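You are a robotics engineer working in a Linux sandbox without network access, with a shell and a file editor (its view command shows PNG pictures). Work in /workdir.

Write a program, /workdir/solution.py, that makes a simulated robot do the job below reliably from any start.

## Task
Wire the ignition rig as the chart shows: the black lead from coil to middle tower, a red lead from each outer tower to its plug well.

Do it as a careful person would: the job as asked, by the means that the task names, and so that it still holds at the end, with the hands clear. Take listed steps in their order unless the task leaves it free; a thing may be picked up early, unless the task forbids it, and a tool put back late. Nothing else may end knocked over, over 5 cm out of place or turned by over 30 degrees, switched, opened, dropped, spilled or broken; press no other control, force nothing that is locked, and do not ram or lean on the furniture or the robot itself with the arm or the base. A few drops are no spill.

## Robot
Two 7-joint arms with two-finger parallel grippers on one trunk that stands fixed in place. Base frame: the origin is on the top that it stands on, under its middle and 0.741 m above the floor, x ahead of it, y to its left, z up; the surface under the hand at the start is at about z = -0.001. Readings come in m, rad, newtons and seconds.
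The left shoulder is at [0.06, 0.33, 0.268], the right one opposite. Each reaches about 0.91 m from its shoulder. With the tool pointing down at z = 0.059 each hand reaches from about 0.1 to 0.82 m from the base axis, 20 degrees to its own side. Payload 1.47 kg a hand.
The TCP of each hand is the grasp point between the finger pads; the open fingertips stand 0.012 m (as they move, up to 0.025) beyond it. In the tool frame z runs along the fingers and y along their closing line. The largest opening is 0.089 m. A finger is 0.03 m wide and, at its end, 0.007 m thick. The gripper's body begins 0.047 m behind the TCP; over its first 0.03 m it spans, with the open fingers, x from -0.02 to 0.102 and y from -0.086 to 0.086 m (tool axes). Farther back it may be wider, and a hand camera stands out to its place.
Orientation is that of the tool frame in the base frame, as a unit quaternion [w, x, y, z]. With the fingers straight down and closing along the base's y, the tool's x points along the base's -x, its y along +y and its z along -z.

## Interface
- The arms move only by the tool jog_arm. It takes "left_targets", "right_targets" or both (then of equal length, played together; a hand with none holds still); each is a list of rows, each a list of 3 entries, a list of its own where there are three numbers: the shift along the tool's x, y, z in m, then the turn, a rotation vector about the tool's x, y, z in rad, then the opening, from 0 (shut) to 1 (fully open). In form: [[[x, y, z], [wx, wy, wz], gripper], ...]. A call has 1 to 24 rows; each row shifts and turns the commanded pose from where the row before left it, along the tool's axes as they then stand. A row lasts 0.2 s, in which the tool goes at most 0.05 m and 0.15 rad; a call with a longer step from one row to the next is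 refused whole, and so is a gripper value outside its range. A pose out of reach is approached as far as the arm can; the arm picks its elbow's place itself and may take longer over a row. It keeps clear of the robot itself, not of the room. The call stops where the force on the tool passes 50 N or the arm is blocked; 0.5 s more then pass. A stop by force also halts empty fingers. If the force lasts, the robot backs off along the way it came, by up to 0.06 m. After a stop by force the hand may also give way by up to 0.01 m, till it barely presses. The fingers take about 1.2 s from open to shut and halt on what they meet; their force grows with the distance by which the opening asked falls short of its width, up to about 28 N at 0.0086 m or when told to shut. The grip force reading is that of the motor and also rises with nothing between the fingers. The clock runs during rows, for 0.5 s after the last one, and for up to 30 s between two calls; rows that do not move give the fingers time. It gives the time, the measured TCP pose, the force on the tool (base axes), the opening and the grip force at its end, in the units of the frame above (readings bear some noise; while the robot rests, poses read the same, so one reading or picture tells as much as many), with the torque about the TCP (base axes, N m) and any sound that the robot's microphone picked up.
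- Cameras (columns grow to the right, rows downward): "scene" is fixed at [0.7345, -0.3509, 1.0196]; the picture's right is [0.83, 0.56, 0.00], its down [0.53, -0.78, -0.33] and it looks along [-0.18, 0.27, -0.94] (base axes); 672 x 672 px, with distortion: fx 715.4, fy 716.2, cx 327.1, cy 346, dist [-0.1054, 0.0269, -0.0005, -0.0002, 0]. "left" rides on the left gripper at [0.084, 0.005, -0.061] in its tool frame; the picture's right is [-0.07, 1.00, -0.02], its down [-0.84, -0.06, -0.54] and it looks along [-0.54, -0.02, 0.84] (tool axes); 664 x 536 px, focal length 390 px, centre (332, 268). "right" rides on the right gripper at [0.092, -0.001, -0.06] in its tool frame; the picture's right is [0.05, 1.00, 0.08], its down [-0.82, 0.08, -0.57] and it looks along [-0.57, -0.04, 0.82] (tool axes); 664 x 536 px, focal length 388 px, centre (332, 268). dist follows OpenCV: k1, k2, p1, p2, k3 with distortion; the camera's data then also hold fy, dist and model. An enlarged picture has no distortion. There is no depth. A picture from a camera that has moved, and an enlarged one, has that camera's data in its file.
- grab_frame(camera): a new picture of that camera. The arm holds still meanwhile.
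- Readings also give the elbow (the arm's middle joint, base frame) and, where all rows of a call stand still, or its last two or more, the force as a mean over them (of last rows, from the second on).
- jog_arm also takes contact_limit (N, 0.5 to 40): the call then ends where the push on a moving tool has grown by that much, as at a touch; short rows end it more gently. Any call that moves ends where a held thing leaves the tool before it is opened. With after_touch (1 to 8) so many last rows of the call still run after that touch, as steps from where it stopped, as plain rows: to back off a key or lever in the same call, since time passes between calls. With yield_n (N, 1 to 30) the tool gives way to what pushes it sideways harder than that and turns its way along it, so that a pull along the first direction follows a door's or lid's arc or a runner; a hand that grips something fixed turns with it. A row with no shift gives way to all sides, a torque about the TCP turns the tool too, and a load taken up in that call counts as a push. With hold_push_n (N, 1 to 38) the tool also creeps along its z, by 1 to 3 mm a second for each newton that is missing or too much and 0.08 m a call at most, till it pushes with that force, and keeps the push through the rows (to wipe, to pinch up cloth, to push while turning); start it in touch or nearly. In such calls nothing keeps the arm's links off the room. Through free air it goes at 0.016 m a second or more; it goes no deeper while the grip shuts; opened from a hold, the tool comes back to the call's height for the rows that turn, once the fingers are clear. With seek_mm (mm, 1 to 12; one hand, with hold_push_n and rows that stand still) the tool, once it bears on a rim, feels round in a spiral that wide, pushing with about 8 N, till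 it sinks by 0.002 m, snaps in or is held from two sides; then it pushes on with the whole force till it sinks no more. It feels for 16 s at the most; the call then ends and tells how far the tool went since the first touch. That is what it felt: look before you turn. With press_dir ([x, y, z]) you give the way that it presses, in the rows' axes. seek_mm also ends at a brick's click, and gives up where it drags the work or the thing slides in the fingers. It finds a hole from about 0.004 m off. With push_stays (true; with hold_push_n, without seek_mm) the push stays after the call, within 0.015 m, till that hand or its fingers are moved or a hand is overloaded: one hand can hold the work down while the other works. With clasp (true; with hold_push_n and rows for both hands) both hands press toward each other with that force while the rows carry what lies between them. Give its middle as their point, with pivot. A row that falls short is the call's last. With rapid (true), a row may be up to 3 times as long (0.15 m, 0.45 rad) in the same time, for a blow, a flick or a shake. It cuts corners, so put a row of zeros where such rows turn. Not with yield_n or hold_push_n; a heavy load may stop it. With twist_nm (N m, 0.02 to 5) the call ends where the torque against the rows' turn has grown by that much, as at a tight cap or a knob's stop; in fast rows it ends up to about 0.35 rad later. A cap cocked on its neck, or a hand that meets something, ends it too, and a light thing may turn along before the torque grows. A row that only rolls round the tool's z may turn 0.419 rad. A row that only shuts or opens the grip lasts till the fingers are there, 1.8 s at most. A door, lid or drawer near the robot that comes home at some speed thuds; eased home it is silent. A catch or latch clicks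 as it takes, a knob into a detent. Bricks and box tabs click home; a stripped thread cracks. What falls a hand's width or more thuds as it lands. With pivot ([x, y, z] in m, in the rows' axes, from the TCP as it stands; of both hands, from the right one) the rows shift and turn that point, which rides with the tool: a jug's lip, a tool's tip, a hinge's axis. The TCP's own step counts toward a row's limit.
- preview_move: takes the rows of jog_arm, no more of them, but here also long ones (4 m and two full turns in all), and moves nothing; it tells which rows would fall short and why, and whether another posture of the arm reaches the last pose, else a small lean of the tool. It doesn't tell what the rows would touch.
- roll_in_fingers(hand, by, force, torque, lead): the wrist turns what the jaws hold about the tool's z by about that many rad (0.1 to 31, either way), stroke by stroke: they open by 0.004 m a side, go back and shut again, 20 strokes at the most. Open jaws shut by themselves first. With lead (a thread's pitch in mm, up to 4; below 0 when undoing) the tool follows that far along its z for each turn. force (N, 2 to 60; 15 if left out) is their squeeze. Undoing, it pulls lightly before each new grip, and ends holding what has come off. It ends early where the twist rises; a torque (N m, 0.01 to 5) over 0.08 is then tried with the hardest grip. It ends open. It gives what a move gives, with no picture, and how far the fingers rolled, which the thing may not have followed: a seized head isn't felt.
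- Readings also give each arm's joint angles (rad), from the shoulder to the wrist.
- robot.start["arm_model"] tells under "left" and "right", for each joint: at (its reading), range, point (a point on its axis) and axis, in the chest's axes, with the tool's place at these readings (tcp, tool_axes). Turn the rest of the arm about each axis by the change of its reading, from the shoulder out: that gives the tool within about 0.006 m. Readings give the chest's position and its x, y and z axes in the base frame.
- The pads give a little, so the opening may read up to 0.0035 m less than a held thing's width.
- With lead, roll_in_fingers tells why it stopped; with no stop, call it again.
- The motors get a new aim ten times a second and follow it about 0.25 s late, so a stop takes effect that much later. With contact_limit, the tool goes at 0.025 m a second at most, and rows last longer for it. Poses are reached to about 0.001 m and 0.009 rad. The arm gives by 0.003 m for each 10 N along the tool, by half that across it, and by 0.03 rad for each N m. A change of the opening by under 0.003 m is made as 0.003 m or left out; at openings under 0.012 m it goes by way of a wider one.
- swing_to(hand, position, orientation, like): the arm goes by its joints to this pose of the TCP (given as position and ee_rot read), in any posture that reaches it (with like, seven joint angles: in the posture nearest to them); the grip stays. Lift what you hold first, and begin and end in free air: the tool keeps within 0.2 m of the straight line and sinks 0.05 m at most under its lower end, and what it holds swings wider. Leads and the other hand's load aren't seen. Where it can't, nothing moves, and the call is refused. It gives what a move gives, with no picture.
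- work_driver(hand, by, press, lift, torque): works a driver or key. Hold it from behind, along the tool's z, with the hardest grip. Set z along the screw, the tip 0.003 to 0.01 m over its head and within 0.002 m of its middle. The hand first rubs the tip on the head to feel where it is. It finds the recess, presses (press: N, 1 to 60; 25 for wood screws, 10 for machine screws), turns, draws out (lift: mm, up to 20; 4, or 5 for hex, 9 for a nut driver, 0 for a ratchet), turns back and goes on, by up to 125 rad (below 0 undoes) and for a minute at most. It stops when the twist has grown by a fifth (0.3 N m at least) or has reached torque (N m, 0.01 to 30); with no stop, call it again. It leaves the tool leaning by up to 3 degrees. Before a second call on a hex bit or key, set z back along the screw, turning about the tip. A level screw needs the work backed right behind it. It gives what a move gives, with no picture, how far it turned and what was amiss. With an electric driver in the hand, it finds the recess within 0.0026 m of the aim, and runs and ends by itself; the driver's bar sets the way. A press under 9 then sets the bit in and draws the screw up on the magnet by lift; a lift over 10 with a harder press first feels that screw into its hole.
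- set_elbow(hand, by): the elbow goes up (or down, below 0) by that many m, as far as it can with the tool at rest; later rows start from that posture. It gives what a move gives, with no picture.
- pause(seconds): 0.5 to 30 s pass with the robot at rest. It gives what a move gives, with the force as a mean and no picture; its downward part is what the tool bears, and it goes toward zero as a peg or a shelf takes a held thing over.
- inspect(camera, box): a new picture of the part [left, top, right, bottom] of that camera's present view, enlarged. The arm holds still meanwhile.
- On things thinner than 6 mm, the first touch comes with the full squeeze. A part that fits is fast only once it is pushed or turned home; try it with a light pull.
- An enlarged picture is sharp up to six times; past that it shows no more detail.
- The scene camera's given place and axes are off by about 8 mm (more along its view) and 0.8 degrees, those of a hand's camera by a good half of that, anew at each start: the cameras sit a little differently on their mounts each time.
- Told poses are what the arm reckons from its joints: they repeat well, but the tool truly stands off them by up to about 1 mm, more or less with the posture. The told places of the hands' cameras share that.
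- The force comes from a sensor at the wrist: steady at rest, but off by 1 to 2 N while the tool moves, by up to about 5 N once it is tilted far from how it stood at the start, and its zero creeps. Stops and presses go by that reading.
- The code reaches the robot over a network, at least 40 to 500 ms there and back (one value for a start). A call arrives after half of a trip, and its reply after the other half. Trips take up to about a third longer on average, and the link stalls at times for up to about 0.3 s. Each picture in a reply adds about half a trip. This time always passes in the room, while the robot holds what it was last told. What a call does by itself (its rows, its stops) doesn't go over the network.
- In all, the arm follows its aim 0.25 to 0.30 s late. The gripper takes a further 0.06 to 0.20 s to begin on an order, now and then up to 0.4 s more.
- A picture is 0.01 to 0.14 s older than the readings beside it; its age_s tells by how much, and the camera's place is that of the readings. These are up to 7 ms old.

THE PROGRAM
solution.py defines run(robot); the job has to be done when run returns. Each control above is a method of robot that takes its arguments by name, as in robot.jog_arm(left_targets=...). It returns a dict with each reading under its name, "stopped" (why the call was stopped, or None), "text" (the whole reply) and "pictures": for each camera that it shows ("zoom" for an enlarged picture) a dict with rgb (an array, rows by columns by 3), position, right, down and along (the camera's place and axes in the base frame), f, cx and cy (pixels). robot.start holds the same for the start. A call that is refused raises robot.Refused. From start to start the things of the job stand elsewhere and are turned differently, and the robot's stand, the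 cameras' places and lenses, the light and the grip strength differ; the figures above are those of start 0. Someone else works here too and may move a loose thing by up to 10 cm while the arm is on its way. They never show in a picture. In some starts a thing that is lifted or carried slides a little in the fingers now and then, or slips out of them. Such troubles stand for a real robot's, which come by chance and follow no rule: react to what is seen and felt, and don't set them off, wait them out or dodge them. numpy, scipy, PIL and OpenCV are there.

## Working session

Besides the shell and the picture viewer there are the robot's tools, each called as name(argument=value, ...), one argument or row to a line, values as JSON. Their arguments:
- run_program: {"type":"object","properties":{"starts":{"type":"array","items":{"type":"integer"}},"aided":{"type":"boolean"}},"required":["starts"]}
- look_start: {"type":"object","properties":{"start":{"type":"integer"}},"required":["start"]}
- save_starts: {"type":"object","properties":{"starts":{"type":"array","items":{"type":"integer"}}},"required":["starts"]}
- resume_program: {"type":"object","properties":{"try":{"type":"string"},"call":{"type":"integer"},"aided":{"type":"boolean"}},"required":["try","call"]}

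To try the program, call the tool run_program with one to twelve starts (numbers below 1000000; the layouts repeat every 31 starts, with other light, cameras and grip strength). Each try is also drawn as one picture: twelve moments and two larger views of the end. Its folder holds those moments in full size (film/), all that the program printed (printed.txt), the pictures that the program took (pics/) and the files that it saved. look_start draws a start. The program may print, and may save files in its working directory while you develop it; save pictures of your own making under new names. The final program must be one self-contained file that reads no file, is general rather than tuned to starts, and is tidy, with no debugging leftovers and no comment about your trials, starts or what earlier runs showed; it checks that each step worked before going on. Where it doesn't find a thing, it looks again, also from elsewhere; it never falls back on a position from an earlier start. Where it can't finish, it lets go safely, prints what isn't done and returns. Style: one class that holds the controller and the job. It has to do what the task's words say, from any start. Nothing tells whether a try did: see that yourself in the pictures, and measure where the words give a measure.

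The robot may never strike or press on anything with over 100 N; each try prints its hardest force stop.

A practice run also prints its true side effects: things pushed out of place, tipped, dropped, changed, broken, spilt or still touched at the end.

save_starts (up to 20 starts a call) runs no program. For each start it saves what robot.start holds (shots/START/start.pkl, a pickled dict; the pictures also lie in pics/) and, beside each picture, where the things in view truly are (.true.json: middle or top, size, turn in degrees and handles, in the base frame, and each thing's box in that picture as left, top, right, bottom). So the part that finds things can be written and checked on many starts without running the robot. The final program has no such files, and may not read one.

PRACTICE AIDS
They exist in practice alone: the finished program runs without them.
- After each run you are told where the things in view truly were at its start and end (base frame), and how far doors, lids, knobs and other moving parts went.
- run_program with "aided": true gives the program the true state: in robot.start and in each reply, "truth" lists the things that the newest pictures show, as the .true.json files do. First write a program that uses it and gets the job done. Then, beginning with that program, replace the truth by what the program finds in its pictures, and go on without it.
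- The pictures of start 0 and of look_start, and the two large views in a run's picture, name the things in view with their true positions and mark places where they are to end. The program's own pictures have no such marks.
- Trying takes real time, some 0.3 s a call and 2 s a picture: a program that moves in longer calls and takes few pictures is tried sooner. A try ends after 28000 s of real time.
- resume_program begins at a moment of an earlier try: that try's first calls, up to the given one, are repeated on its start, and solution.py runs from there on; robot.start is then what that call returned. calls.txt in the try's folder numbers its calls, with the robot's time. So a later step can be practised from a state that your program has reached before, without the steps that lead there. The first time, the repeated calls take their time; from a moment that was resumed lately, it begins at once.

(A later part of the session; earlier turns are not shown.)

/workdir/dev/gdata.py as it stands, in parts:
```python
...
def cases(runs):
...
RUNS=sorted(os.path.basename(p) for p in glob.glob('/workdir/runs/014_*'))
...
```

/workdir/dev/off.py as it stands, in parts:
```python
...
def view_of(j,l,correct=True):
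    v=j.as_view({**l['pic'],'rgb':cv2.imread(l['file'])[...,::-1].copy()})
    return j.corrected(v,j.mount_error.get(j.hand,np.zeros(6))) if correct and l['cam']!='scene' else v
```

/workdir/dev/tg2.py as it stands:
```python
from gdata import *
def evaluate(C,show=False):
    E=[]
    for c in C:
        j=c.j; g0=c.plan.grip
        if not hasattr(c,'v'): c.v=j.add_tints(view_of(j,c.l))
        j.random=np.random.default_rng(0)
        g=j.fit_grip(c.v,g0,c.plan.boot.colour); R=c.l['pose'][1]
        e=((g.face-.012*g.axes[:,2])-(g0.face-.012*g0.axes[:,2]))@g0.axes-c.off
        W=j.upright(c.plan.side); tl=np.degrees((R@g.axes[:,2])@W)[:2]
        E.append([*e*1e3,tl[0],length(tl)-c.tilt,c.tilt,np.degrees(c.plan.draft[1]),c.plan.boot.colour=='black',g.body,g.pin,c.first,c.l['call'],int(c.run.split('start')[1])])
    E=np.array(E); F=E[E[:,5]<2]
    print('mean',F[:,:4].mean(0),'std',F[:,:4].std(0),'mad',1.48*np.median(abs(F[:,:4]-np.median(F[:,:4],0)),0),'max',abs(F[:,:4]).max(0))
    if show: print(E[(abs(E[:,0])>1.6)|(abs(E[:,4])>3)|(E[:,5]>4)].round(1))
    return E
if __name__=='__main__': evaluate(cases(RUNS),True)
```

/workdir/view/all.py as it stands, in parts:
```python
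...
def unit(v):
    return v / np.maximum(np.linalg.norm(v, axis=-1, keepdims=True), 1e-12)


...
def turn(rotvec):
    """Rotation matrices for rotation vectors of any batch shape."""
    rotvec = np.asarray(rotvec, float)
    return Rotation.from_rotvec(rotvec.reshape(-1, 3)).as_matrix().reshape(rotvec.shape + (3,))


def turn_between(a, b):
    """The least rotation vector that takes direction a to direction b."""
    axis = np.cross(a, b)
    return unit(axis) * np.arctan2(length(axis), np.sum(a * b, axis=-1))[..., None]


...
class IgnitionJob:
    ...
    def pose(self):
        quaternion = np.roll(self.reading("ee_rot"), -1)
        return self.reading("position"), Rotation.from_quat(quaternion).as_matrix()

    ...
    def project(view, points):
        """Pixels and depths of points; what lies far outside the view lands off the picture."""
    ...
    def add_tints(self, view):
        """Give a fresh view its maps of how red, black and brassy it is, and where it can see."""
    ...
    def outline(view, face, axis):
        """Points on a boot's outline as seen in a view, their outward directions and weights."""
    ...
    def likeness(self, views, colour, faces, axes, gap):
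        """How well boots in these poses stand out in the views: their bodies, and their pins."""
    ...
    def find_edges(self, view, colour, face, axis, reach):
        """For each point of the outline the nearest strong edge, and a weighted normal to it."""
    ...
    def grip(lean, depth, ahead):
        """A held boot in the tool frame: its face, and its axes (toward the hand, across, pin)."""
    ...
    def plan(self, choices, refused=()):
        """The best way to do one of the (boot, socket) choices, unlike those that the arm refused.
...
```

```bash
cd /workdir/dev; export OMP_NUM_THREADS=1; cat > tg4.py <<'E'
from tg2 import *
C=cases(RUNS+['012_start0','012_start2'])
J=S.IgnitionJob; fe=J.find_edges
O=S.OUTLINE
def mk(sh,tipw,reaches,K,gaps,sig):
    def fit_grip(self,view,grip,colour):
        place,axes=self.pose(); held=axes@grip.axes; face=place+axes@grip.face
        F=np.array([[sh,0,0,0,0,0],[0,.0007,0,0,0,0],[0,0,.003,0,0,0],[.0015,0,0,.1,0,0],[0,0,0,0,.02,0]])
        freedom=np.hstack([F[:,:3]@held.T,F[:,3:]@held.T])
        def posed(x): return face+(x@freedom)[...,:3],unit(held[:,2]+(x@freedom)[...,3:])
        x=np.zeros(5)
        for gap,spread in gaps:
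            X=x+self.random.normal(0,spread,(1500,5)); b,p=self.likeness([view],colour,*posed(X),gap)
            x=X[(K*(b+p)-(X**2).sum(1)).argmax()]
        def residuals(x):
            off=((self.project(view,self.outline(view,*posed(x))[0])[0]-edges)*normals).sum(1)
            return np.r_[x,sig*weight*off/np.sqrt(1+off**2/4)]
        for reach in reaches:
            edges,normals,weight=self.find_edges(view,colour,*posed(x),reach); weight=weight*np.where(O[:,0]>.015,tipw,1)
            x=least_squares(residuals,x,method='lm',ftol=1e-4).x
        f,a=posed(x); body,pin=self.likeness([view],colour,f[None],a[None],.0015)[:,0]
        return Record(face=axes.T@(f-place),axes=axes.T@turn(turn_between(held[:,2],a))@held,body=body,pin=pin)
    return fit_grip
for c in C:
    c.v=c.j.add_tints(view_of(c.j,c.l)); c.v.tints[...,3]=1
    if not hasattr(c.plan,'draft'): c.plan.draft=np.zeros(3)
G=((.0015,1),(.0006,.4),(.0003,.2))
for a in [(.001,.3,(.0007,.0004,.0003),100,G,1),(.001,.3,(.0007,.0004,.0003),100,G,.5),(.001,1,(.0007,.0004,.0003),100,G,.5),(.0006,.3,(.0007,.0004,.0003),100,G,.7),(.001,.3,(.0004,.0003),40,G,.5)]:
    J.fit_grip=mk(*a); print(a[:4],a[5]); evaluate(C,a[0]==.0006)
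E
python tg4.py
```

```text
(0.001, 0.3, (0.0007, 0.0004, 0.0003), 100) 1
mean [ 0.029 -0.098 -0.005  0.205] std [0.51  0.349 0.415 0.835] mad [0.537 0.313 0.477 0.498] max [1.317 1.01  1.042 4.066]
(0.001, 0.3, (0.0007, 0.0004, 0.0003), 100) 0.5
mean [ 0.064 -0.098 -0.022  0.203] std [0.506 0.347 0.431 0.835] mad [0.42  0.33  0.471 0.551] max [1.365 0.987 1.173 4.07 ]
(0.001, 1, (0.0007, 0.0004, 0.0003), 100) 0.5
mean [ 0.149 -0.096 -0.004  0.183] std [0.546 0.348 0.432 0.84 ] mad [0.545 0.31  0.465 0.617] max [1.856 0.949 1.14  4.048]
(0.0006, 0.3, (0.0007, 0.0004, 0.0003), 100) 0.7
mean [ 0.063 -0.097 -0.033  0.215] std [0.542 0.344 0.445 0.837] mad [0.488 0.329 0.485 0.57 ] max [1.576 0.893 1.224 4.061]
[[ -0.6  -0.2   0.4 -10.3  -0.7  11.   47.7   0.    0.9   0.8   0.  202.    0. ]
 [  0.3  -0.2   0.5  24.4  -0.5  25.   28.8   0.    0.9   0.8   0.  467.    0. ]
 [ -0.6   0.4   0.6   8.7  -0.2   9.   36.    0.    0.7   0.8   0.  155.   12. ]
 [ -1.6   0.4   0.1   0.8  -0.5   2.   60.2   0.    0.8   0.8   1.  326.    3. ]
 [  0.2  -0.4   0.2   4.1   3.1   1.    0.    1.    0.6   0.8   1.   40.    0. ]
 [ -1.6  -0.4  -0.9   3.5  -8.4  12.    0.    1.    0.6   0.8   0.   44.    0. ]
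 [ -6.8   0.3  10.9  11.6 -84.4  96.    0.    1.    0.3  -0.1   0.   48.    0. ]
 [ -0.1  -0.3   0.7   6.8  -0.2   7.    0.    0.    0.7   0.8   0.  203.    0. ]
 [ -0.2   0.4   0.4 -20.4  14.5   6.    0.    0.    0.6   0.8   0.  207.    0. ]
 [ -0.1   0.3  -0.4   8.3   0.3   8.    0.    0.    0.9   0.8   1.  264.    0. ]
 [ -0.9  -0.2  -0.3  14.8  -0.2  15.    0.    0.    0.9   0.8   0.  327.    0. ]
 [  0.5   0.1   0.6   5.5  -0.4   6.    0.    1.    0.7   0.8   0.   82.    2. ]]
(0.001, 0.3, (0.0004, 0.0003), 40) 0.5
mean [ 0.055 -0.095 -0.019  0.163] std [0.521 0.347 0.431 0.823] mad [0.417 0.319 0.476 0.598] max [1.284 0.993 1.191 4.059]
```

```bash
cd /workdir && ls && wc -l src/*.py && cat src/00_head.py src/10_control.py
```

```text
__pycache__
dev
pics
runs
shots
solution.py
src
start0
view
  161 src/00_head.py
  230 src/10_control.py
   80 src/20_camera.py
  111 src/30_rig.py
  177 src/40_boots.py
   86 src/50_leads.py
  156 src/60_plan.py
  102 src/70_act.py
   28 src/80_job.py
 1131 total
"""Wire the ignition rig: the black lead from coil to middle tower, then the red leads by the chart.

Each boot is found in 3D with a hand camera, gripped with the hand leaning, turned pin down
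and pressed home till it clicks. Lengths are in metres, in the base frame unless said otherwise.
"""
import itertools
from types import SimpleNamespace as Record

import cv2
import numpy as np
from scipy.optimize import least_squares, linear_sum_assignment
from scipy.spatial import cKDTree
from scipy.spatial.transform import Rotation

UP = np.array([0.0, 0.0, 1.0])
HANDS = ("left", "right")
STILL = (np.zeros(3), np.zeros(3))

# The rig's own frame: origin under its middle on the board, x toward the coil, z up.
SOCKETS = {
    "1": (-0.190, 0.0, 0.064), "2": (-0.130, 0.0, 0.064),
    "3": (-0.070, 0.0, 0.064), "4": (-0.010, 0.0, 0.064),
    "A": (0.061, -0.024, 0.102), "B": (0.061, 0.024, 0.102),
    "C": (0.109, 0.024, 0.102), "D": (0.109, -0.024, 0.102),
    "middle": (0.085, 0.0, 0.112), "coil": (0.195, 0.0, 0.106),
}
SURVEYS = [  # sets of places from which the leads are looked at
    [(-0.16, 0.08, 0.52), (-0.13, 0.35, 0.40), (0.13, 0.35, 0.40), (0.16, 0.08, 0.52)],
    [(0.35, 0.15, 0.42), (0.25, -0.25, 0.44), (-0.10, -0.25, 0.44), (-0.35, 0.15, 0.42)],
]
RIG_BOXES = [(0.0, 0.240, 0.062, 0.010), (-0.100, 0.123, 0.036, 0.064)]  # x, half x, half y, top
RIG_DRUMS = [(0.085, 0.0, 0.049, 0.085), (0.195, 0.0, 0.027, 0.094)]  # x, y, radius, top

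# A boot is given by the middle of its face and by the axis along which its pin points.
PIN_LENGTH, PIN_RADIUS = 0.016, 0.0034
BARREL_LENGTH, BARREL_RADIUS = 0.024, 0.0085
BOOT_LENGTH = 0.044
OUTLINE = np.array(  # along the axis, sideways, toward the outline's top; outward along, sideways
    [(s / 1000, side * across / 1000, front / 1000, ahead, side * (1 - ahead))
     for side in (-1, 1) for s, across, front, ahead in [
         (16, 0.5, 2.35, 1), (16, 1.4, 1.95, 1), (13.5, 3.4, 0, 0), (11.5, 3.4, 0, 0), (9.5, 3.4, 0, 0),
         (7, 3.4, 0, 0), (4.5, 3.4, 0, 0), (2, 3.4, 0, 0), (0, 0.6, -3.35, 1), (0, 1.8, -2.9, 1),
         (0, 0.6, 8.5, 1), (0, 2.0, 8.25, 1), (0, 4.6, 7.15, 1), (0, 5.9, 6.1, 1), (0, 7.0, 4.8, 1),
         (0, 7.7, 3.6, 1), (-1.5, 8.5, 0, 0), (-4, 8.5, 0, 0), (-9, 8.5, 0, 0), (-15, 8.5, 0, 0),
         (-21.5, 8.5, 0, 0), (-27, 7.35, 0, 0), (-31, 6.4, 0, 0), (-35, 5.45, 0, 0), (-39, 4.95, 0, 0),
         (-42, 4.7, 0, 0)]])
ON_PIN = OUTLINE[:, 0] > 0
AT_PIN_FOOT = (OUTLINE[:, 0] == 0) & (abs(OUTLINE[:, 1]) < PIN_RADIUS)
ANY_WAY = np.diag([0.004] * 3 + [0.15] * 3)  # how far a roughly found boot may be shifted and tilted
IN_FINGERS = np.diag([0.003, 0.0007, 0.004, 0.08, 0.02, 0.0])[:5]  # the same for a held one
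COLOURS = ("red", "black")
CABLE_RADIUS = 0.0035
CABLE_LENGTH = {"black": 0.261, "red": 0.424}

# The hand, in the tool frame.
WIDE, OPEN, NARROW, SHUT = 0.033, 0.025, 0.021, 0.0
FULL_OPENING = 0.089
FINGER = np.array([(x, y, z) for x in (-0.016, 0.016)  # a hull round a finger, y from its pad
                   for y, z in [(-0.0007, 0.026), (0.013, 0.026), (0.036, -0.035), (-0.0007, -0.035)]])
FINGER_WIDTH = 0.03
FINGER_CORNER = np.array([-FINGER_WIDTH / 2, 0.0, 0.0247])
HAND_BALLS = np.array(  # x, y, z, radius
    [(x, side * y, z, radius) for side in (-1, 1) for x, y, z, radius in [
        (-0.0125, 0.0165, 0.0222, 0.0035), (0.0, 0.016, 0.021, 0.004),
        (0.0125, 0.0165, 0.0222, 0.0035), (-0.007, 0.018, 0.006, 0.008),
        (0.007, 0.018, 0.006, 0.008), (0.0, 0.018, -0.010, 0.014), (0.0, 0.026, -0.026, 0.014),
        (0.0, 0.044, -0.040, 0.009), (0.0, 0.056, -0.044, 0.008), (-0.008, 0.040, -0.058, 0.012),
        (0.008, 0.040, -0.058, 0.012), (0.0, 0.026, -0.078, 0.028), (0.0, 0.020, -0.102, 0.034),
        (0.0, 0.014, -0.130, 0.039)]]
    + [(0.0, 0.0, -0.068, 0.024), (-0.038, 0.0, -0.102, 0.025), (0.065, 0.0, -0.108, 0.016),
       (0.0, 0.0, -0.165, 0.045), (0.0, 0.0, -0.210, 0.046), (0.0, 0.0, -0.255, 0.052)])
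# A grip: the pin's lean from the tool's x toward its z, how far the fingers pass the boot's axis,
# and how far its face stands ahead of them.
GRIPS = np.array([*itertools.product((0.1, 0.35, 0.6, 0.8, 1.0), (0.005, 0.007, 0.013), (0.004,)),
                  *itertools.product((0.6, 0.8, 1.0), (0.005, 0.007), (-0.005,))])
STAND_OFF = 0.06  # the hand comes at a boot from this far back
HOVER = 0.028  # a carried boot's face stops this high over its socket
ON_RIM = 0.0135  # a pushed boot whose face stays higher than this has missed the hole
RIM_PUSH, FULL_PUSH = 7.0, 39.0  # newtons
PROBES = 0.0025 * np.array([(0, 0, 0), (1, 0, 0), (-1, 0, 0), (0, 1, 0), (0, -1, 0), (2, 0, 0), (-2, 0, 0)])

# The numbers that make a plan, each with its least and greatest value and its usual change.
DRAFT = np.array(
    [(0, 99, 0), (0.02, 1.05, 0.12), (0.004, 0.014, 0.0012), (-0.006, 0.006, 0.002)]  # choice, grip
    + [(-9, 9, 0.1), (-9, 12, 0.15), (0.035, 0.2, 0.02)]  # hand at boot, at socket; last height
    + 2 * [(-2, 2, 0.04), (-2, 2, 0.04), (0.11, 0.4, 0.025), (0, 1, 0.2), (0, 1, 0.2)]  # way points
    + 7 * [(-4, 4, 0.35)])  # the first posture
# A carry in steps, as weights of its key points: where the boot is, how far it has swung and spun.
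ROUTE_STEPS = np.maximum(1 - abs(np.r_[0, np.linspace(1, 4, 16), 4.5, 5, 6][:, None] - np.arange(7)), 0)
SEED_LOW = np.array([-1.0, -0.6, -0.9, 1.0, -2.8, -1.0, -2.8])  # postures with the elbow up
SEED_HIGH = np.array([1.4, 0.8, 0.9, 2.6, 2.8, 2.0, 2.8])


def unit(v):
    return v / np.maximum(np.linalg.norm(v, axis=-1, keepdims=True), 1e-12)


def length(v):
    return np.linalg.norm(v, axis=-1)


def turn(rotvec):
    """Rotation matrices for rotation vectors of any batch shape."""
    rotvec = np.asarray(rotvec, float)
    return Rotation.from_rotvec(rotvec.reshape(-1, 3)).as_matrix().reshape(rotvec.shape + (3,))


def turn_between(a, b):
    """The least rotation vector that takes direction a to direction b."""
    axis = np.cross(a, b)
    return unit(axis) * np.arctan2(length(axis), np.sum(a * b, axis=-1))[..., None]


def bearing(v):
    return np.arctan2(v[..., 1], v[..., 0])


def level(angle):
    """Level unit vectors with these bearings."""
    return np.stack([np.cos(angle), np.sin(angle), np.zeros_like(angle)], axis=-1)


def all_round(count):
    """Directions spread evenly over the sphere."""
    z = np.linspace(-1, 1, count)[:, None]
    return level(2.39996 * np.arange(count)) * np.sqrt(1 - z ** 2) + z * UP


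def disc(radius):
    return cv2.getStructuringElement(cv2.MORPH_ELLIPSE, (2 * radius + 1, 2 * radius + 1))


def wrapped(angle):
    return (angle + np.pi) % (2 * np.pi) - np.pi


def excess(value, limit):
    return np.maximum(value - limit, 0)


class IgnitionJob:
    """The robot's controller and the job. A step that fails raises RuntimeError."""

    def __init__(self, robot):
        self.robot = robot
        self.now = dict(robot.start)
        self.random = np.random.default_rng(0)
        self.hand = "right"
        self.opening = dict.fromkeys(HANDS, FULL_OPENING)
        self.mount, self.mount_error = {}, {}
        for self.hand in HANDS:
            place, axes = self.pose()
            view = self.as_view(robot.start["pictures"][self.hand])
            self.mount[self.hand] = (axes.T @ (view.origin - place), axes.T @ view.axes)
        self.rig_origin, self.rig_axes = np.zeros(3), np.eye(3)
        self.grey = {}  # the board's colour in each hand's camera
        self.plugged = {}  # socket -> colour of the boot in it
        self.arches = {}  # first socket of a lead -> points along its cable
        self.views = []  # of the latest survey
        self.chart = np.zeros((0, 3))  # points on the chart and its stand

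    # ---------------------------------------------------------------- moving the arm

    def call(self, control, **arguments):
        reply = getattr(self.robot, control)(**arguments)
        self.now.update(reply)
        return reply

    def reading(self, name):
        return np.array(self.now[f"{self.hand}_{name}"], float)

    def pose(self):
        quaternion = np.roll(self.reading("ee_rot"), -1)
        return self.reading("position"), Rotation.from_quat(quaternion).as_matrix()

    def jog(self, steps, control="jog_arm", **options):
        """Send (shift, turn) steps in the tool's axes, with the opening that is set."""
        grip = self.opening[self.hand] / FULL_OPENING
        rows = [[[*map(float, shift)], [*map(float, spin)], grip] for shift, spin in steps]
        for first in range(0, len(rows), 24):
            reply = self.call(control, **{f"{self.hand}_targets": rows[first:first + 24]}, **options)
            if reply["stopped"]:
                break
        return reply

        self.opening[self.hand] = opening
        self.jog([STILL])

    def steps_through(self, poses, pace, turn_pace):
        place, axes = self.pose()
        steps = []
        for goal, goal_axes in poses:
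            spin = Rotation.from_matrix(axes.T @ goal_axes).as_rotvec()
            count = int(max(length(goal - place) / pace, length(spin) / turn_pace)) + 1
            steps += [((axes @ turn(spin * k / count)).T @ (goal - place) / count, spin / count)
                      for k in range(count)]
            place, axes = goal, goal_axes
        return steps

    def follow(self, poses, pace=0.04, **options):
        """Go through the poses on straight lines; tell whether the last one was reached."""
        reply = self.jog(self.steps_through(poses, pace, 0.145) + [STILL], **options)
        (place, axes), (goal, goal_axes) = self.pose(), poses[-1]
        return not reply["stopped"] and length(place - goal) < 0.006 and abs(axes - goal_axes).max() < 0.06

    def can_follow(self, poses):
        reply = self.jog(self.steps_through(poses, np.inf, np.inf), "preview_move")
        return not str(reply.get(f"{self.hand} hand would fall short")).startswith("row")

    def raised(self, joints, height):
        """The pose and posture after rising to a height, drawn in a little toward the shoulder."""
        places, axes, pivots, _ = self.forward(joints[None])
        rise = max(0.0, height - places[0, 2])
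        inward = (pivots[0, 0] - places[0]) * [1, 1, 0]
        path = places[0] + np.linspace(0, rise, 6)[:, None] * (UP + 0.6 * inward)
        postures, miss = self.track(joints[None], path[None], np.tile(axes, (1, 6, 1, 1)))
        return Record(pose=(path[-1], axes[0]), postures=postures[0], rise=rise, miss=miss.max())

    def travel(self, joints):
        """Swing through free air to a posture, going as high as it takes to clear the room."""
        routes = []
        for height in (0.0, 0.30, 0.38, 0.46):
            start = self.raised(self.reading("joint angles"), height)
            end = self.raised(joints, height)
            swing = np.linspace(start.postures[-1], end.postures[-1], 25)
            postures = np.vstack([start.postures, swing, end.postures])
            hard, soft = self.posture_clearance(postures)
            cost = (height + 100 * (start.miss + end.miss) + 40 * np.maximum(0.04 - hard, 0).sum()
                    + 10 * np.maximum(0.03 - soft, 0).sum())
            routes.append((cost, start, end))
        for _, start, end in sorted(routes, key=lambda route: route[0]):
            if start.rise and not self.follow([start.pose]):
                continue
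            place, axes = end.pose
            try:
                reply = self.call(
                    "swing_to", hand=self.hand, position=place.tolist(),
                    orientation=np.roll(Rotation.from_matrix(axes).as_quat(), 1).tolist(),
                    like=end.postures[-1].tolist())
            except self.robot.Refused:
                continue
            goal = self.forward(joints[None])[0][0]
            return not reply["stopped"] and self.follow([(goal, axes)])
        return False

    def park(self):
        """Bring the hand up and back to its own shoulder's side."""
        side = 1 if self.hand == "left" else -1
        self.follow([self.raised(self.reading("joint angles"), 0.38).pose])
        place, axes = np.array([0.25, side * 0.30, 0.40]), np.diag([-1.0, 1.0, -1.0])
        spins = turn(np.linspace(0, 2 * np.pi, 8, endpoint=False)[:, None] * UP) @ axes
        joints = self.best_posture(np.tile(place, (8, 1)), spins)
        return joints is not None and self.travel(joints)

    # ---------------------------------------------------------------- kinematics

    def forward(self, joints):
        """Tool places, tool axes, joint points and joint axes for a batch of postures."""
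        model = self.robot.start["arm_model"][self.hand]
        axes, shift = np.tile(np.eye(3), (len(joints), 1, 1)), np.array(self.now["chest position"])
        pivots, hinges = [], []
        for angle, point, hinge in zip((joints - model["at"]).T, np.array(model["point"]),
                                       unit(np.array(model["axis"]))):
            pivots.append(axes @ point + shift)
            hinges.append(axes @ hinge)
            axes = axes @ turn(angle[:, None] * hinge)
            shift = pivots[-1] - axes @ point
        tool = Rotation.from_matrix(np.transpose(model["tool_axes"])).as_matrix()
        return axes @ model["tcp"] + shift, axes @ tool, np.stack(pivots, 1), np.stack(hinges, 1)

    def solve(self, joints, places, axes, rounds):
        """Move postures toward poses with the least joint motion, as the arm itself does."""
        low, high = np.transpose(self.robot.start["arm_model"][self.hand]["range"])
        for _ in range(rounds):
            at, at_axes, pivots, hinges = self.forward(joints)
            spin = Rotation.from_matrix(axes @ at_axes.transpose(0, 2, 1)).as_rotvec()
            error = np.hstack([places - at, 0.3 * spin])
            jacobian = np.concatenate([np.cross(hinges, at[:, None] - pivots), 0.3 * hinges], 2)
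            normal = jacobian.transpose(0, 2, 1) @ jacobian + 1e-4 * np.eye(6)
            step = (jacobian @ np.linalg.solve(normal, error[..., None]))[..., 0]
            step /= np.maximum(1, np.abs(step).max(1, keepdims=True) / 0.5)
            joints = np.clip(joints + step, low + 0.05, high - 0.05)
        return joints, length(error)

    def seek_postures(self, places, axes, seeds):
        """Postures that reach the poses, each with the index of its pose."""
        index = np.repeat(np.arange(len(places)), seeds)
        joints = self.random.uniform(SEED_LOW, SEED_HIGH, (len(index), 7))
        joints[::seeds] = self.reading("joint angles")
        joints, miss = self.solve(joints, places[index], axes[index], 25)
        return joints[miss < 5e-4], index[miss < 5e-4]

    def track(self, joints, places, axes):
        """The postures that the arm takes along each path, and by how much it falls short."""
        postures, misses = [], []
        for k in range(places.shape[1]):
            joints, miss = self.solve(joints, places[:, k], axes[:, k], 4)
            postures.append(joints)
            misses.append(miss)
        return np.stack(postures, 1), np.stack(misses, 1)

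    def strain(self, joints):
        """How ill postures suit the arm: joints near their ends, stretched out, elbow low."""
        low, high = np.transpose(self.robot.start["arm_model"][self.hand]["range"])
        room = np.minimum(joints - low, high - joints)
        elbow = self.forward(joints)[2][:, 3, 2]
        return (40 * (np.maximum(0.4 - room, 0) ** 2).sum(1) + 8 * np.maximum(0.33 - elbow, 0)
                + 15 * np.maximum(0.85 - joints[:, 3], 0) ** 2
                + 0.5 * np.maximum(np.abs(joints[:, 2]) - 1.2, 0))

    def best_posture(self, places, axes, extra=0.0):
        """The handiest clear posture for any one of the poses, or None."""
        joints, index = self.seek_postures(places, axes, 12)
        if not len(joints):
            return None
        hard, soft = self.posture_clearance(joints)
        cost = (self.strain(joints) + 0.25 * length(joints - self.reading("joint angles"))
                + 60 * np.maximum(0.05 - np.minimum(hard, soft), 0)
                + np.broadcast_to(extra, len(places))[index] + 1000 * (hard < 0.02))
        return joints[cost.argmin()] if cost.min() < 1000 else None

    # ---------------------------------------------------------------- the room

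    def from_rig(self, points):
        return np.asarray(points) @ self.rig_axes.T + self.rig_origin

    def to_rig(self, points):
        return (points - self.rig_origin) @ self.rig_axes

    def socket(self, name):
        return self.from_rig(SOCKETS[name])

    def rig_distance(self, points):
        """Signed distance from the rig and the boots that stand in it."""
        x, y, z = np.moveaxis(self.to_rig(points), -1, 0)
        drums = RIG_DRUMS + [(a, b, 0.009, top + BARREL_LENGTH * (name in self.plugged))
                             for name, (a, b, top) in SOCKETS.items()]
        drums += [(*SOCKETS[name][:2], 0.006, SOCKETS[name][2] + BOOT_LENGTH) for name in self.plugged]
        solids = [(np.hypot(x - a, y - b) - radius, z - top) for a, b, radius, top in drums]
        solids += [(np.maximum(abs(x - a) - half_x, abs(y) - half_y), z - top)
                   for a, half_x, half_y, top in RIG_BOXES]
        return np.min([np.where((beside > 0) & (above > 0), np.hypot(beside, above),
                                np.maximum(beside, above)) for beside, above in solids], axis=0)

    @staticmethod
    def cloud_distance(cloud, points, limit):
        distance = np.full(points.shape[:-1], limit)
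        if len(cloud):
            near = ((points > cloud.min(0) - limit) & (points < cloud.max(0) + limit)).all(-1)
            distance[near] = cKDTree(cloud).query(points[near], eps=0.05, distance_upper_bound=limit)[0]
        return np.minimum(distance, limit)

    def clearance(self, points, radii, own=None):
        """The room between balls and what is rigid, and between them and the cables' loops."""
        limit = np.max(radii) + 0.04
        trunk = np.hypot(points[..., 0], points[..., 1]) - 0.06
        chart = self.cloud_distance(self.chart, points, limit + 0.03) - 0.02
        _, across, height = np.moveaxis(self.to_rig(points), -1, 0)
        hard = np.min([height, trunk, chart], axis=0)
        near = np.maximum(abs(across) - 0.11, height - 0.21) < radii
        hard[near] = np.minimum(hard[near], self.rig_distance(points[near]))
        loops = [np.linspace(arch, arch[::-1], 14)[:7].reshape(-1, 3)
                 for name, arch in self.arches.items() if name != own]
        soft = self.cloud_distance(np.vstack([np.zeros((0, 3)), *loops]), points, limit)
        return np.array([hard - radii, soft - radii - CABLE_RADIUS])

    def hand_balls(self, places, axes):
        lens, lens_axes = self.mount[self.hand]
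        balls = np.vstack([HAND_BALLS, [*(lens - 0.016 * lens_axes[:, 2]), 0.022]])
        return places[..., None, :] + balls[:, :3] @ np.swapaxes(axes, -1, -2), balls[:, 3]

    def arm_balls(self, joints):
        pivots = self.forward(joints)[2]
        return np.linspace(pivots[:, 3], pivots[:, 5], 6, axis=1), 0.065

    def posture_clearance(self, joints):
        return np.minimum(self.clearance(*self.hand_balls(*self.forward(joints)[:2])).min(-1),
                          self.clearance(*self.arm_balls(joints)).min(-1))

    def crowding(self, points, radii, wanted, own=None):
        """The cost of sets of balls that have less room than wanted."""
        hard, soft = self.clearance(points, radii, own)
        lack, caught = excess(1, hard / wanted).max(-1), excess(0.006, soft).max(-1)
        return 3 * lack + 60 * np.log1p(excess(lack, 0.5)) + 60 * caught + 500 * excess(caught, 0.022)

    def hand_crowding(self, places, axes, own=None, margin=0.0015):
        """The farther a part of the hand is from the fingertips, the more room it is given."""
        points, radii = self.hand_balls(places, axes)
        behind = 0.022 - self.hand_balls(np.zeros(3), np.eye(3))[0][:, 2]
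        return self.crowding(points, radii, np.minimum(margin + 0.15 * behind, 0.03), own)
```

```bash
cd /workdir && cat src/20_camera.py src/30_rig.py src/40_boots.py
```

```text
    # ---------------------------------------------------------------- cameras

    @staticmethod
    def as_view(picture):
        axes = np.column_stack([picture["right"], picture["down"], picture["along"]])
        return Record(rgb=np.asarray(picture["rgb"]), origin=np.array(picture["position"], float),
                      axes=Rotation.from_matrix(axes).as_matrix(), bend=picture.get("dist"),
                      focal=np.array([picture["f"], picture.get("fy") or picture["f"]]),
                      centre=np.array([picture["cx"], picture["cy"]]) - 0.5)

    @staticmethod
    def corrected(view, error):
        """The view with its camera shifted and turned, in the camera's own axes."""
        return Record(**{**vars(view), "origin": view.origin + view.axes @ error[:3],
                         "axes": view.axes @ turn(error[3:])})

    @staticmethod
    def project(view, points):
        """Pixels and depths of points; what lies far outside the view lands off the picture."""
        local = (points - view.origin) @ view.axes
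        depth = np.maximum(local[..., 2], 1e-4)
        flat = np.clip(local[..., :2] / depth[..., None], -1.5, 1.5)
        if view.bend is not None:
            square = (flat ** 2).sum(-1, keepdims=True)
            flat = flat * (1 + view.bend[0] * square + view.bend[1] * square ** 2)
        return view.centre + view.focal * flat, depth

    @staticmethod
    def rays(view, pixels):
        """Directions through pixels of a view without distortion, scaled to a depth of one."""
        flat = (pixels - view.centre) / view.focal
        return np.concatenate([flat, np.ones_like(flat[..., :1])], -1) @ view.axes.T

    @staticmethod
    def in_picture(view, pixels, margin=0):
        size = np.array(view.rgb.shape[1::-1]) - 1
        return ((pixels >= margin) & (pixels <= size - margin)).all(-1)

    @staticmethod
    def sample(image, pixels):
        """Interpolated values of an image at pixels of any batch shape; zero outside it."""
        flat = pixels.reshape(-1, 2).astype(np.float32)
        grid = np.vstack([flat, np.zeros((1024 - len(flat) % 1024, 2), np.float32)])
        values = cv2.remap(image, grid.reshape(-1, 1024, 2), None, cv2.INTER_LINEAR)
        return values.reshape(len(grid), -1)[:len(flat)].reshape(pixels.shape[:-1] + image.shape[2:])

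    def picture(self, around=None, span=0.1):
        """A view from the hand; with around, one enlarged to about that span round that point."""
        if around is None:
            picture = self.call("grab_frame", camera=self.hand)["pictures"][self.hand]
        else:
            (place, axes), (lens, lens_axes) = self.pose(), self.mount[self.hand]
            whole = self.as_view(self.robot.start["pictures"][self.hand])
            whole.origin, whole.axes = place + axes @ lens, axes @ lens_axes
            pixel, depth = self.project(whole, around)
            size = np.array(whole.rgb.shape[1::-1])
            half = size / 2 * np.clip(span * whole.focal[1] / depth / size[1], 1 / 6, 1)
            pixel = np.clip(pixel, half, size - half)
            box = np.r_[pixel - half, pixel + half].round().astype(int).tolist()
            picture = self.call("inspect", camera=self.hand, box=box)["pictures"]["zoom"]
        return self.corrected(self.as_view(picture), self.mount_error.get(self.hand, np.zeros(6)))

    def look(self, target, eye, wide=np.zeros(3)):
        """A view of a point from as near to the eye as the arm gets, its rows along wide; or None."""
        lens, lens_axes = self.mount[self.hand]
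        above_shoulder = self.forward(self.reading("joint angles")[None])[2][0, 0] + [0.3, 0, 0.2]
        places, axes, extra = [], [], []
        for share, roll in itertools.product((0, 0.2, 0.4, 0.7), np.arange(12) * np.pi / 6):
            origin = eye + share * (above_shoulder - eye)
            camera = turn(turn_between(-UP, unit(target - origin))) @ np.diag([1.0, -1.0, -1.0])
            tool = camera @ turn(roll * UP) @ turn([-0.12, 0, 0]) @ lens_axes.T
            places.append(origin - tool @ lens)
            axes.append(tool)
            extra.append(20 * length(origin - eye) + 1 + tool[2, 2] - 3 * abs(tool[:, 1] @ wide))
        for _ in range(2):
            joints = self.best_posture(np.array(places), np.array(axes), np.array(extra))
            if joints is not None and self.travel(joints):
                return self.picture()
        return None

    # ---------------------------------------------------------------- finding the rig

    def spot_rig(self, views):
        """Place the rig roughly, where a red disc lies on a blue plate in the views laid flat."""
        cell = 0.005
        x, y = np.meshgrid(np.arange(0, 1.1, cell), np.arange(-0.8, 0.8, cell))
        plate_plane, cap_plane = (np.dstack([x, y, np.full_like(x, z)]) for z in (0.012, 0.075))
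        blue = red = 0
        for view in views:
            r, g, b = cv2.split(np.log(cv2.GaussianBlur(np.float32(view.rgb), (0, 0), 1.2) + 8))
            blue += self.sample(np.clip((b - r - 0.05) / 0.5, 0, 1), self.project(view, plate_plane)[0])
            red += self.sample(np.clip((r - g - abs(g - b) - 0.1) / 0.4, 0, 1),
                               self.project(view, cap_plane)[0])

        def contrast(image, inside, outside):
            kernel = np.float32(inside / inside.sum() - outside / outside.sum())
            return np.maximum(cv2.filter2D(image, -1, kernel, borderType=cv2.BORDER_CONSTANT), 0)

        around = np.dstack(np.meshgrid(*[np.arange(-70, 71) * cell] * 2, [0.0]))
        from_cap, cap_x = length(around), SOCKETS["middle"][0]
        cap = contrast(red, from_cap < 0.044, (from_cap > 0.055) & (from_cap < 0.075))
        best = -1.0
        for yaw in np.radians(np.arange(0, 360, 2)):
            along, across, _ = np.moveaxis(around @ turn(yaw * UP) + [cap_x, 0, 0], -1, 0)
            plate, cover = (np.maximum(abs(along - a) - half_x, abs(across) - half_y)
                            for a, half_x, half_y, _ in RIG_BOXES)
            score = cap * contrast(blue, (plate < 0) & (cover > 0) & (from_cap > 0.047),
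                                   (plate > 0) & (plate < 0.03))
            if score.max() > best:
                best, self.rig_axes = score.max(), turn(yaw * UP)
                middle = np.array([x.flat[score.argmax()], y.flat[score.argmax()], 0.0])
                self.rig_origin = middle - cap_x * self.rig_axes[:, 0]

    def find_holes(self, view, wells):
        """Pixels of what looks like a plug well's dark hole, or like a tower's bright rim."""
        cell, half = 0.0004, 18
        x, y = np.meshgrid(np.arange(-0.26, 0.26, cell), np.arange(-0.09, 0.09, cell))
        plane = self.from_rig(np.dstack([x, y, np.full_like(x, SOCKETS["1" if wells else "A"][2])]))
        pixels = np.float32(self.project(view, plane)[0])
        flat = cv2.GaussianBlur(self.sample(np.float32(view.rgb[..., 1]), pixels), (0, 0), 0.8)
        radius = np.hypot(*np.mgrid[-half:half + 1, -half:half + 1]) * cell
        pattern = (radius > 0.0037) & (wells | (radius < 0.0047))
        match = cv2.matchTemplate(flat, cv2.GaussianBlur(np.float32(pattern), (0, 0), 1.3),
                                  cv2.TM_CCOEFF_NORMED)
        match = np.pad(match, half)
        holes = []
        for row, col in np.argwhere((match > 0.5) & (match == cv2.dilate(match, np.ones((25, 25))))):
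            weight = np.maximum(match[row - 2:row + 3, col - 2:col + 3] - 0.85 * match[row, col], 0)
            holes.append(np.tensordot(weight, pixels[row - 2:row + 3, col - 2:col + 3]) / weight.sum())
        holes = np.reshape(holes, (-1, 2))
        return holes[self.in_picture(view, holes, 12)]

    def match_sockets(self, view):
        """Name the holes in a view by fitting the rig's whole pattern to them."""
        steps = np.arange(-0.04, 0.041, 0.004)
        trials = np.array([*itertools.product(steps, steps, steps[4:-4:2], np.arange(-0.1, 0.101, 0.02))])
        points = np.array([*SOCKETS.values()]) @ turn(trials[:, 3:] * UP) + trials[:, None, :3]
        pixels, depth = self.project(view, self.from_rig(points))
        holes = {wells: self.find_holes(view, wells) for wells in (False, True)}
        gaps = np.stack([self.cloud_distance(holes[name.isdigit()], pixels[:, k], 100.0)
                         for k, name in enumerate(SOCKETS)], 1) * depth / view.focal[0]
        best = (np.minimum(gaps, 0.006) ** 2).sum(1).argmin()
        return {name: min(holes[name.isdigit()], key=lambda hole: length(hole - pixels[best, k]))
                for k, name in enumerate(SOCKETS) if gaps[best, k] < 0.0045}

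    def calibrate(self):
        """Fit the rig's place and the hand camera's seat to the sockets, seen from five sides."""
        self.mount_error.pop(self.hand, None)
        sightings = []

        def residuals(x):
            return np.concatenate([x[4:] * np.repeat([100, 60], 3)] + [
                self.project(self.corrected(view, x[4:]), x[:3] + turn(x[3] * UP) @ SOCKETS[name])[0]
                - pixel for view, name, pixel in sightings])

        for eye in [(0, 0, 0.30), (0.14, 0, 0.22), (0, 0.15, 0.21), (-0.15, 0, 0.21), (0, -0.15, 0.21)]:
            target = self.from_rig((0.02, 0.0, 0.08))
            view = self.look(target, target + eye)
            found = self.match_sockets(view) if view else {}
            if len(found) >= 6:
                sightings += [(view, name, pixel) for name, pixel in found.items()]
                guess = np.r_[self.rig_origin, bearing(self.rig_axes[:, 0]), np.zeros(6)]
                fit = least_squares(residuals, guess, loss="soft_l1", x_scale=0.01)
                self.rig_origin, self.rig_axes = fit.x[:3], turn(fit.x[3] * UP)
                if self.hand not in self.grey:
                    self.take_grey(view)
        if len(sightings) < 24 or np.median(np.abs(fit.fun)) > 1.0:
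            return False
        self.mount_error[self.hand] = fit.x[4:]
        return True

    def find_rig(self):
        """Find the rig and take the arm on its side for the work; the other one is parked."""
        views = [self.as_view(picture) for picture in self.robot.start["pictures"].values()]
        for reach in (0.45, 0.6, 0.3):
            self.spot_rig(views)
            self.hand, worker = HANDS if self.rig_origin[1] < 0 else HANDS[::-1]
            self.park()
            self.hand = worker
            self.set_grip(OPEN)
            if self.calibrate():
                return
            self.park()
            views = []
            for self.hand, side in zip(HANDS, (0.25, -0.25)):
                views.append(self.look(np.array([reach + 0.1, side, 0.0]), np.array([reach, side, 0.5])))
                self.park()
            views.append(self.as_view(self.call("grab_frame", camera="scene")["pictures"]["scene"]))
            views = [view for view in views if view]
        raise RuntimeError("the rig was not found")

    # ---------------------------------------------------------------- finding boots

    def take_grey(self, view):
        board = self.from_rig([*itertools.product(np.linspace(-0.3, 0.3, 60), (-0.072, 0.08, 0.11), [0])])
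        pixels = self.project(view, board)[0]
        self.grey[self.hand] = np.median(self.sample(view.rgb, pixels[self.in_picture(view, pixels)]), 0)

    def add_tints(self, view):
        """Give a fresh view its maps of how red, black and brassy it is, and where it can see."""
        view.smooth = cv2.GaussianBlur(np.float32(view.rgb * (160 / self.grey[self.hand])), (0, 0), 0.7)
        r, g, b = cv2.split(np.log(view.smooth + 10))
        red = r - g - 0.6 * excess(g, b)
        black = np.log(190) - np.max([r, g, b], axis=0) - 2 * excess(abs(r - b), 0.12)
        brass = g - b - excess(r - g, 0.5)
        clear = np.ones_like(r)
        place, axes = self.pose()
        for side in (-1, 1):
            finger = (FINGER + [0, self.reading("grip_width") / 2, 0]) * [1, side, 1]
            corners = self.project(view, place + finger @ axes.T)[0]
            cv2.fillConvexPoly(clear, cv2.convexHull(np.int32(corners)), 0)
        view.tints = np.float32(np.dstack([red, black, brass, clear])).clip(0)
        return view

    def open_views(self, views, point):
        """The views that show a point, with neither the rig nor a finger in the way."""
        steps = np.arange(0.016, 0.16, 0.008)[:, None]
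        return [view for view in views if self.sample(view.tints, self.project(view, point)[0])[3] > 0.99
                and self.rig_distance(point + steps * unit(view.origin - point)).min() > 0]

    @staticmethod
    def outline(view, face, axis):
        """Points on a boot's outline as seen in a view, their outward directions and weights."""
        toward = unit(view.origin - face)
        side = unit(np.cross(axis, toward))
        facing = np.sum(axis * toward, axis=-1, keepdims=True)
        frame = np.stack([axis, side, -np.sign(facing) * np.cross(side, axis)], axis=-2)
        broadside = np.sqrt(excess(1, facing ** 2))
        covered = ON_PIN & (OUTLINE[:, 0] * broadside < -facing * BARREL_RADIUS)
        covered |= AT_PIN_FOOT & (OUTLINE[:, 2] * facing > 0)
        weight = ~covered * np.clip(2.5 * broadside - 0.7, 0.05, 1)
        return face[..., None, :] + OUTLINE[:, :3] @ frame, OUTLINE[:, 3:5] @ frame[..., :2, :], weight

    def likeness(self, views, colour, faces, axes, gap):
        """How well boots in these poses stand out in the views: their bodies, and their pins."""
        sums = weights = 0
        for view in views:
            points, outward, weight = self.outline(view, faces, axes)
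            inner, outer = (self.sample(view.tints, self.project(view, points + way * gap * outward)[0])
                            for way in (-1, 1))
            step = inner - outer
            step = np.where(ON_PIN, step[..., 2] / 0.35, step[..., COLOURS.index(colour)] / 0.5)
            weight = weight * (inner[..., 3] * outer[..., 3] > 0.99)
            sums += weight * np.tanh(step)
            weights += weight
        return np.array([sums[:, part].sum(1) / (weights[:, part].sum(1) + 3) for part in (~ON_PIN, ON_PIN)])

    def match_boot(self, views, colour, faces, axes, gaps=(0.003, 0.0025, 0.002, 0.0015, 0.0015)):
        """The best of these poses, bettered by drawing new ones round the best few."""
        for gap in gaps:
            body, pin = self.likeness(views, colour, faces, axes, gap)
            best = np.argsort(-2 * body - pin)[:12]
            boot = Record(colour=colour, face=faces[best[0]], axis=axes[best[0]],
                          body=body[best[0]], pin=pin[best[0]], tied=None)
            elite = np.hstack([faces, axes])[best]
            drawn = elite[0] + self.random.normal(0, 0.3, (200, len(best))) @ (elite - elite.mean(0))
            drawn[0] = elite[0]
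            faces, axes = drawn[:, :3], unit(drawn[:, 3:])
        return boot

    def find_edges(self, view, colour, face, axis, reach):
        """For each point of the outline the nearest strong edge, and a weighted normal to it."""
        points, outward, weight = self.outline(view, face, axis)
        pixels, depth = self.project(view, points)
        normals = unit(self.project(view, points + 0.001 * outward)[0] - pixels)
        span = max(reach * view.focal[0] / depth.mean(), 2.0)
        offsets = np.linspace(-1, 1, 41)
        lines = pixels[:, None] + span * offsets[:, None] * normals[:, None]
        inner, outer = (lines + way * max(0.8, span / 8) * normals[:, None] for way in (-1, 1))
        step = self.sample(view.tints, inner) - self.sample(view.tints, outer)
        step = np.where(ON_PIN[:, None], step[..., 2], step[..., COLOURS.index(colour)])
        strength = length(self.sample(view.smooth, inner) - self.sample(view.smooth, outer))
        strength *= (1 - 0.4 * offsets ** 2) * np.clip(0.4 + 20 * step, 0.2, 1)
        peak = excess(strength, 0.7 * strength.max(1, keepdims=True)) + 1e-9
        peak *= abs(offsets - offsets[strength.argmax(1), None]) < 0.4
        edges = (peak[..., None] * lines).sum(1) / peak.sum(1, keepdims=True)
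        clear = self.sample(view.tints, lines)[..., 3].min(1) > 0.99
        weight = weight * clear * np.tanh(strength.max(1) / 12)
        return edges, normals / (0.2 * span), weight

    def refine_boot(self, views, boot, freedom):
        """Fit the outline to the edges. Each row of freedom is a likely shift and tilt of the boot."""
        def posed(x):
            return boot.face + (x @ freedom)[:3], unit(boot.axis + (x @ freedom)[3:])

        def residuals(x):
            parts = [x]
            for view, (edges, normals, weight) in zip(views, found):
                off = ((self.project(view, self.outline(view, *posed(x))[0])[0] - edges) * normals).sum(1)
                parts.append(weight * off / np.sqrt(1 + off ** 2 / 4))
            return np.concatenate(parts)

        x = np.zeros(len(freedom))
        for reach in (0.002, 0.001, 0.0005, 0.0003):
            found = [self.find_edges(view, boot.colour, *posed(x), reach) for view in views]
            x = least_squares(residuals, x, method="lm", ftol=1e-4).x
        face, axis = posed(x)
        body, pin = self.likeness(views, boot.colour, face[None], axis[None], 0.0015)[:, 0]
        return Record(**{**vars(boot), "face": face, "axis": axis, "body": body, "pin": pin})

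    def thick_spots(self, views, colour):
        """Places off the rig where the views agree on something of a barrel's colour and girth."""
        cells = np.mgrid[-0.48:0.48:0.004, -0.28:0.40:0.004, 0.0005:0.19:0.004].reshape(3, -1).T
        cells, girths = self.from_rig(cells), np.array([3, 4, 5, 6, 8, 10, 13])
        votes = seen = 0
        for view in views:
            tint = view.tints[..., COLOURS.index(colour)]
            cores = np.array([cv2.dilate(cv2.erode(tint, disc(girth)), disc(girth // 3))
                              - cv2.morphologyEx(tint, cv2.MORPH_OPEN, disc(3 * girth)) for girth in girths])
            pixels, depth = self.project(view, cells)
            clear = self.sample(view.tints[..., 3], pixels) > 0.99
            col, row = (pixels * clear[:, None]).round().astype(int).T
            scale = np.searchsorted(girths[1:], 0.0058 * view.focal[0] / depth)
            votes += clear * np.clip(cores[scale, row, col] / 0.5, 0, 1)
            seen += clear
        score = votes / np.maximum(seen + 0.5, 2.5)
        cells, score = cells[score > 0.4], score[score > 0.4]
        score *= self.rig_distance(cells) > 0.005
        spots = []
        while len(spots) < 30 and score.any():
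            spots.append(cells[score.argmax()])
            score *= length(cells - spots[-1]) > 0.016
        return spots

    def find_boots(self, views, colour):
        """The boots of a colour that are in no socket, the plainest first."""
        axes = np.repeat(all_round(250), 4, axis=0)
        ahead = np.tile([0.006, 0.012, 0.018, 0.024], 250)[:, None]
        found, boots = [], []
        for spot in self.thick_spots(views, colour):
            open_views = self.open_views(views, spot)
            if len(open_views) > 1:
                faces = spot + ahead * axes + self.random.normal(0, 0.001, axes.shape)
                boot = self.match_boot(open_views, colour, faces, axes)
                if boot.body > 0.35:
                    found.append(self.refine_boot(open_views, boot, ANY_WAY))
        for boot in sorted(found, key=lambda boot: -2 * boot.body - boot.pin):
            if (boot.body > 0.3 and self.rig_distance(self.middle(boot)) > 0.004
                    and all(length(self.middle(boot) - self.middle(other)) > 0.014 for other in boots)):
                boots.append(boot)
        return boots

    @staticmethod
    def is_plain(boot):
        return boot.pin > 0.15 and 2 * boot.body + boot.pin > 1.5

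    @staticmethod
    def middle(boot):
        return boot.face - BARREL_LENGTH / 2 * boot.axis

    def gauge(self, grip, colour):
        """Measure how the boot sits between the fingers."""
        place, axes = self.pose()
        face, held = place + axes @ grip.face, axes @ grip.axes
        view = self.add_tints(self.picture(face - 0.008 * held[:, 2], 0.075))
        return self.fit_grip(view, grip, colour)

    def fit_grip(self, view, grip, colour):
        place, axes = self.pose()
        held = axes @ grip.axes
        freedom = np.hstack([IN_FINGERS[:, :3] @ held.T, IN_FINGERS[:, 3:] @ held.T])
        drawn = self.random.normal(size=(1500, len(freedom))) @ freedom
        boot = self.match_boot([view], colour, place + axes @ grip.face + drawn[:, :3],
                               unit(held[:, 2] + drawn[:, 3:]), gaps=(0.002, 0.001, 0.0005))
        boot = self.refine_boot([view], boot, freedom)
        tilted = turn(turn_between(held[:, 2], boot.axis)) @ held
        return Record(face=axes.T @ (boot.face - place), axes=axes.T @ tilted, body=boot.body, pin=boot.pin)
```

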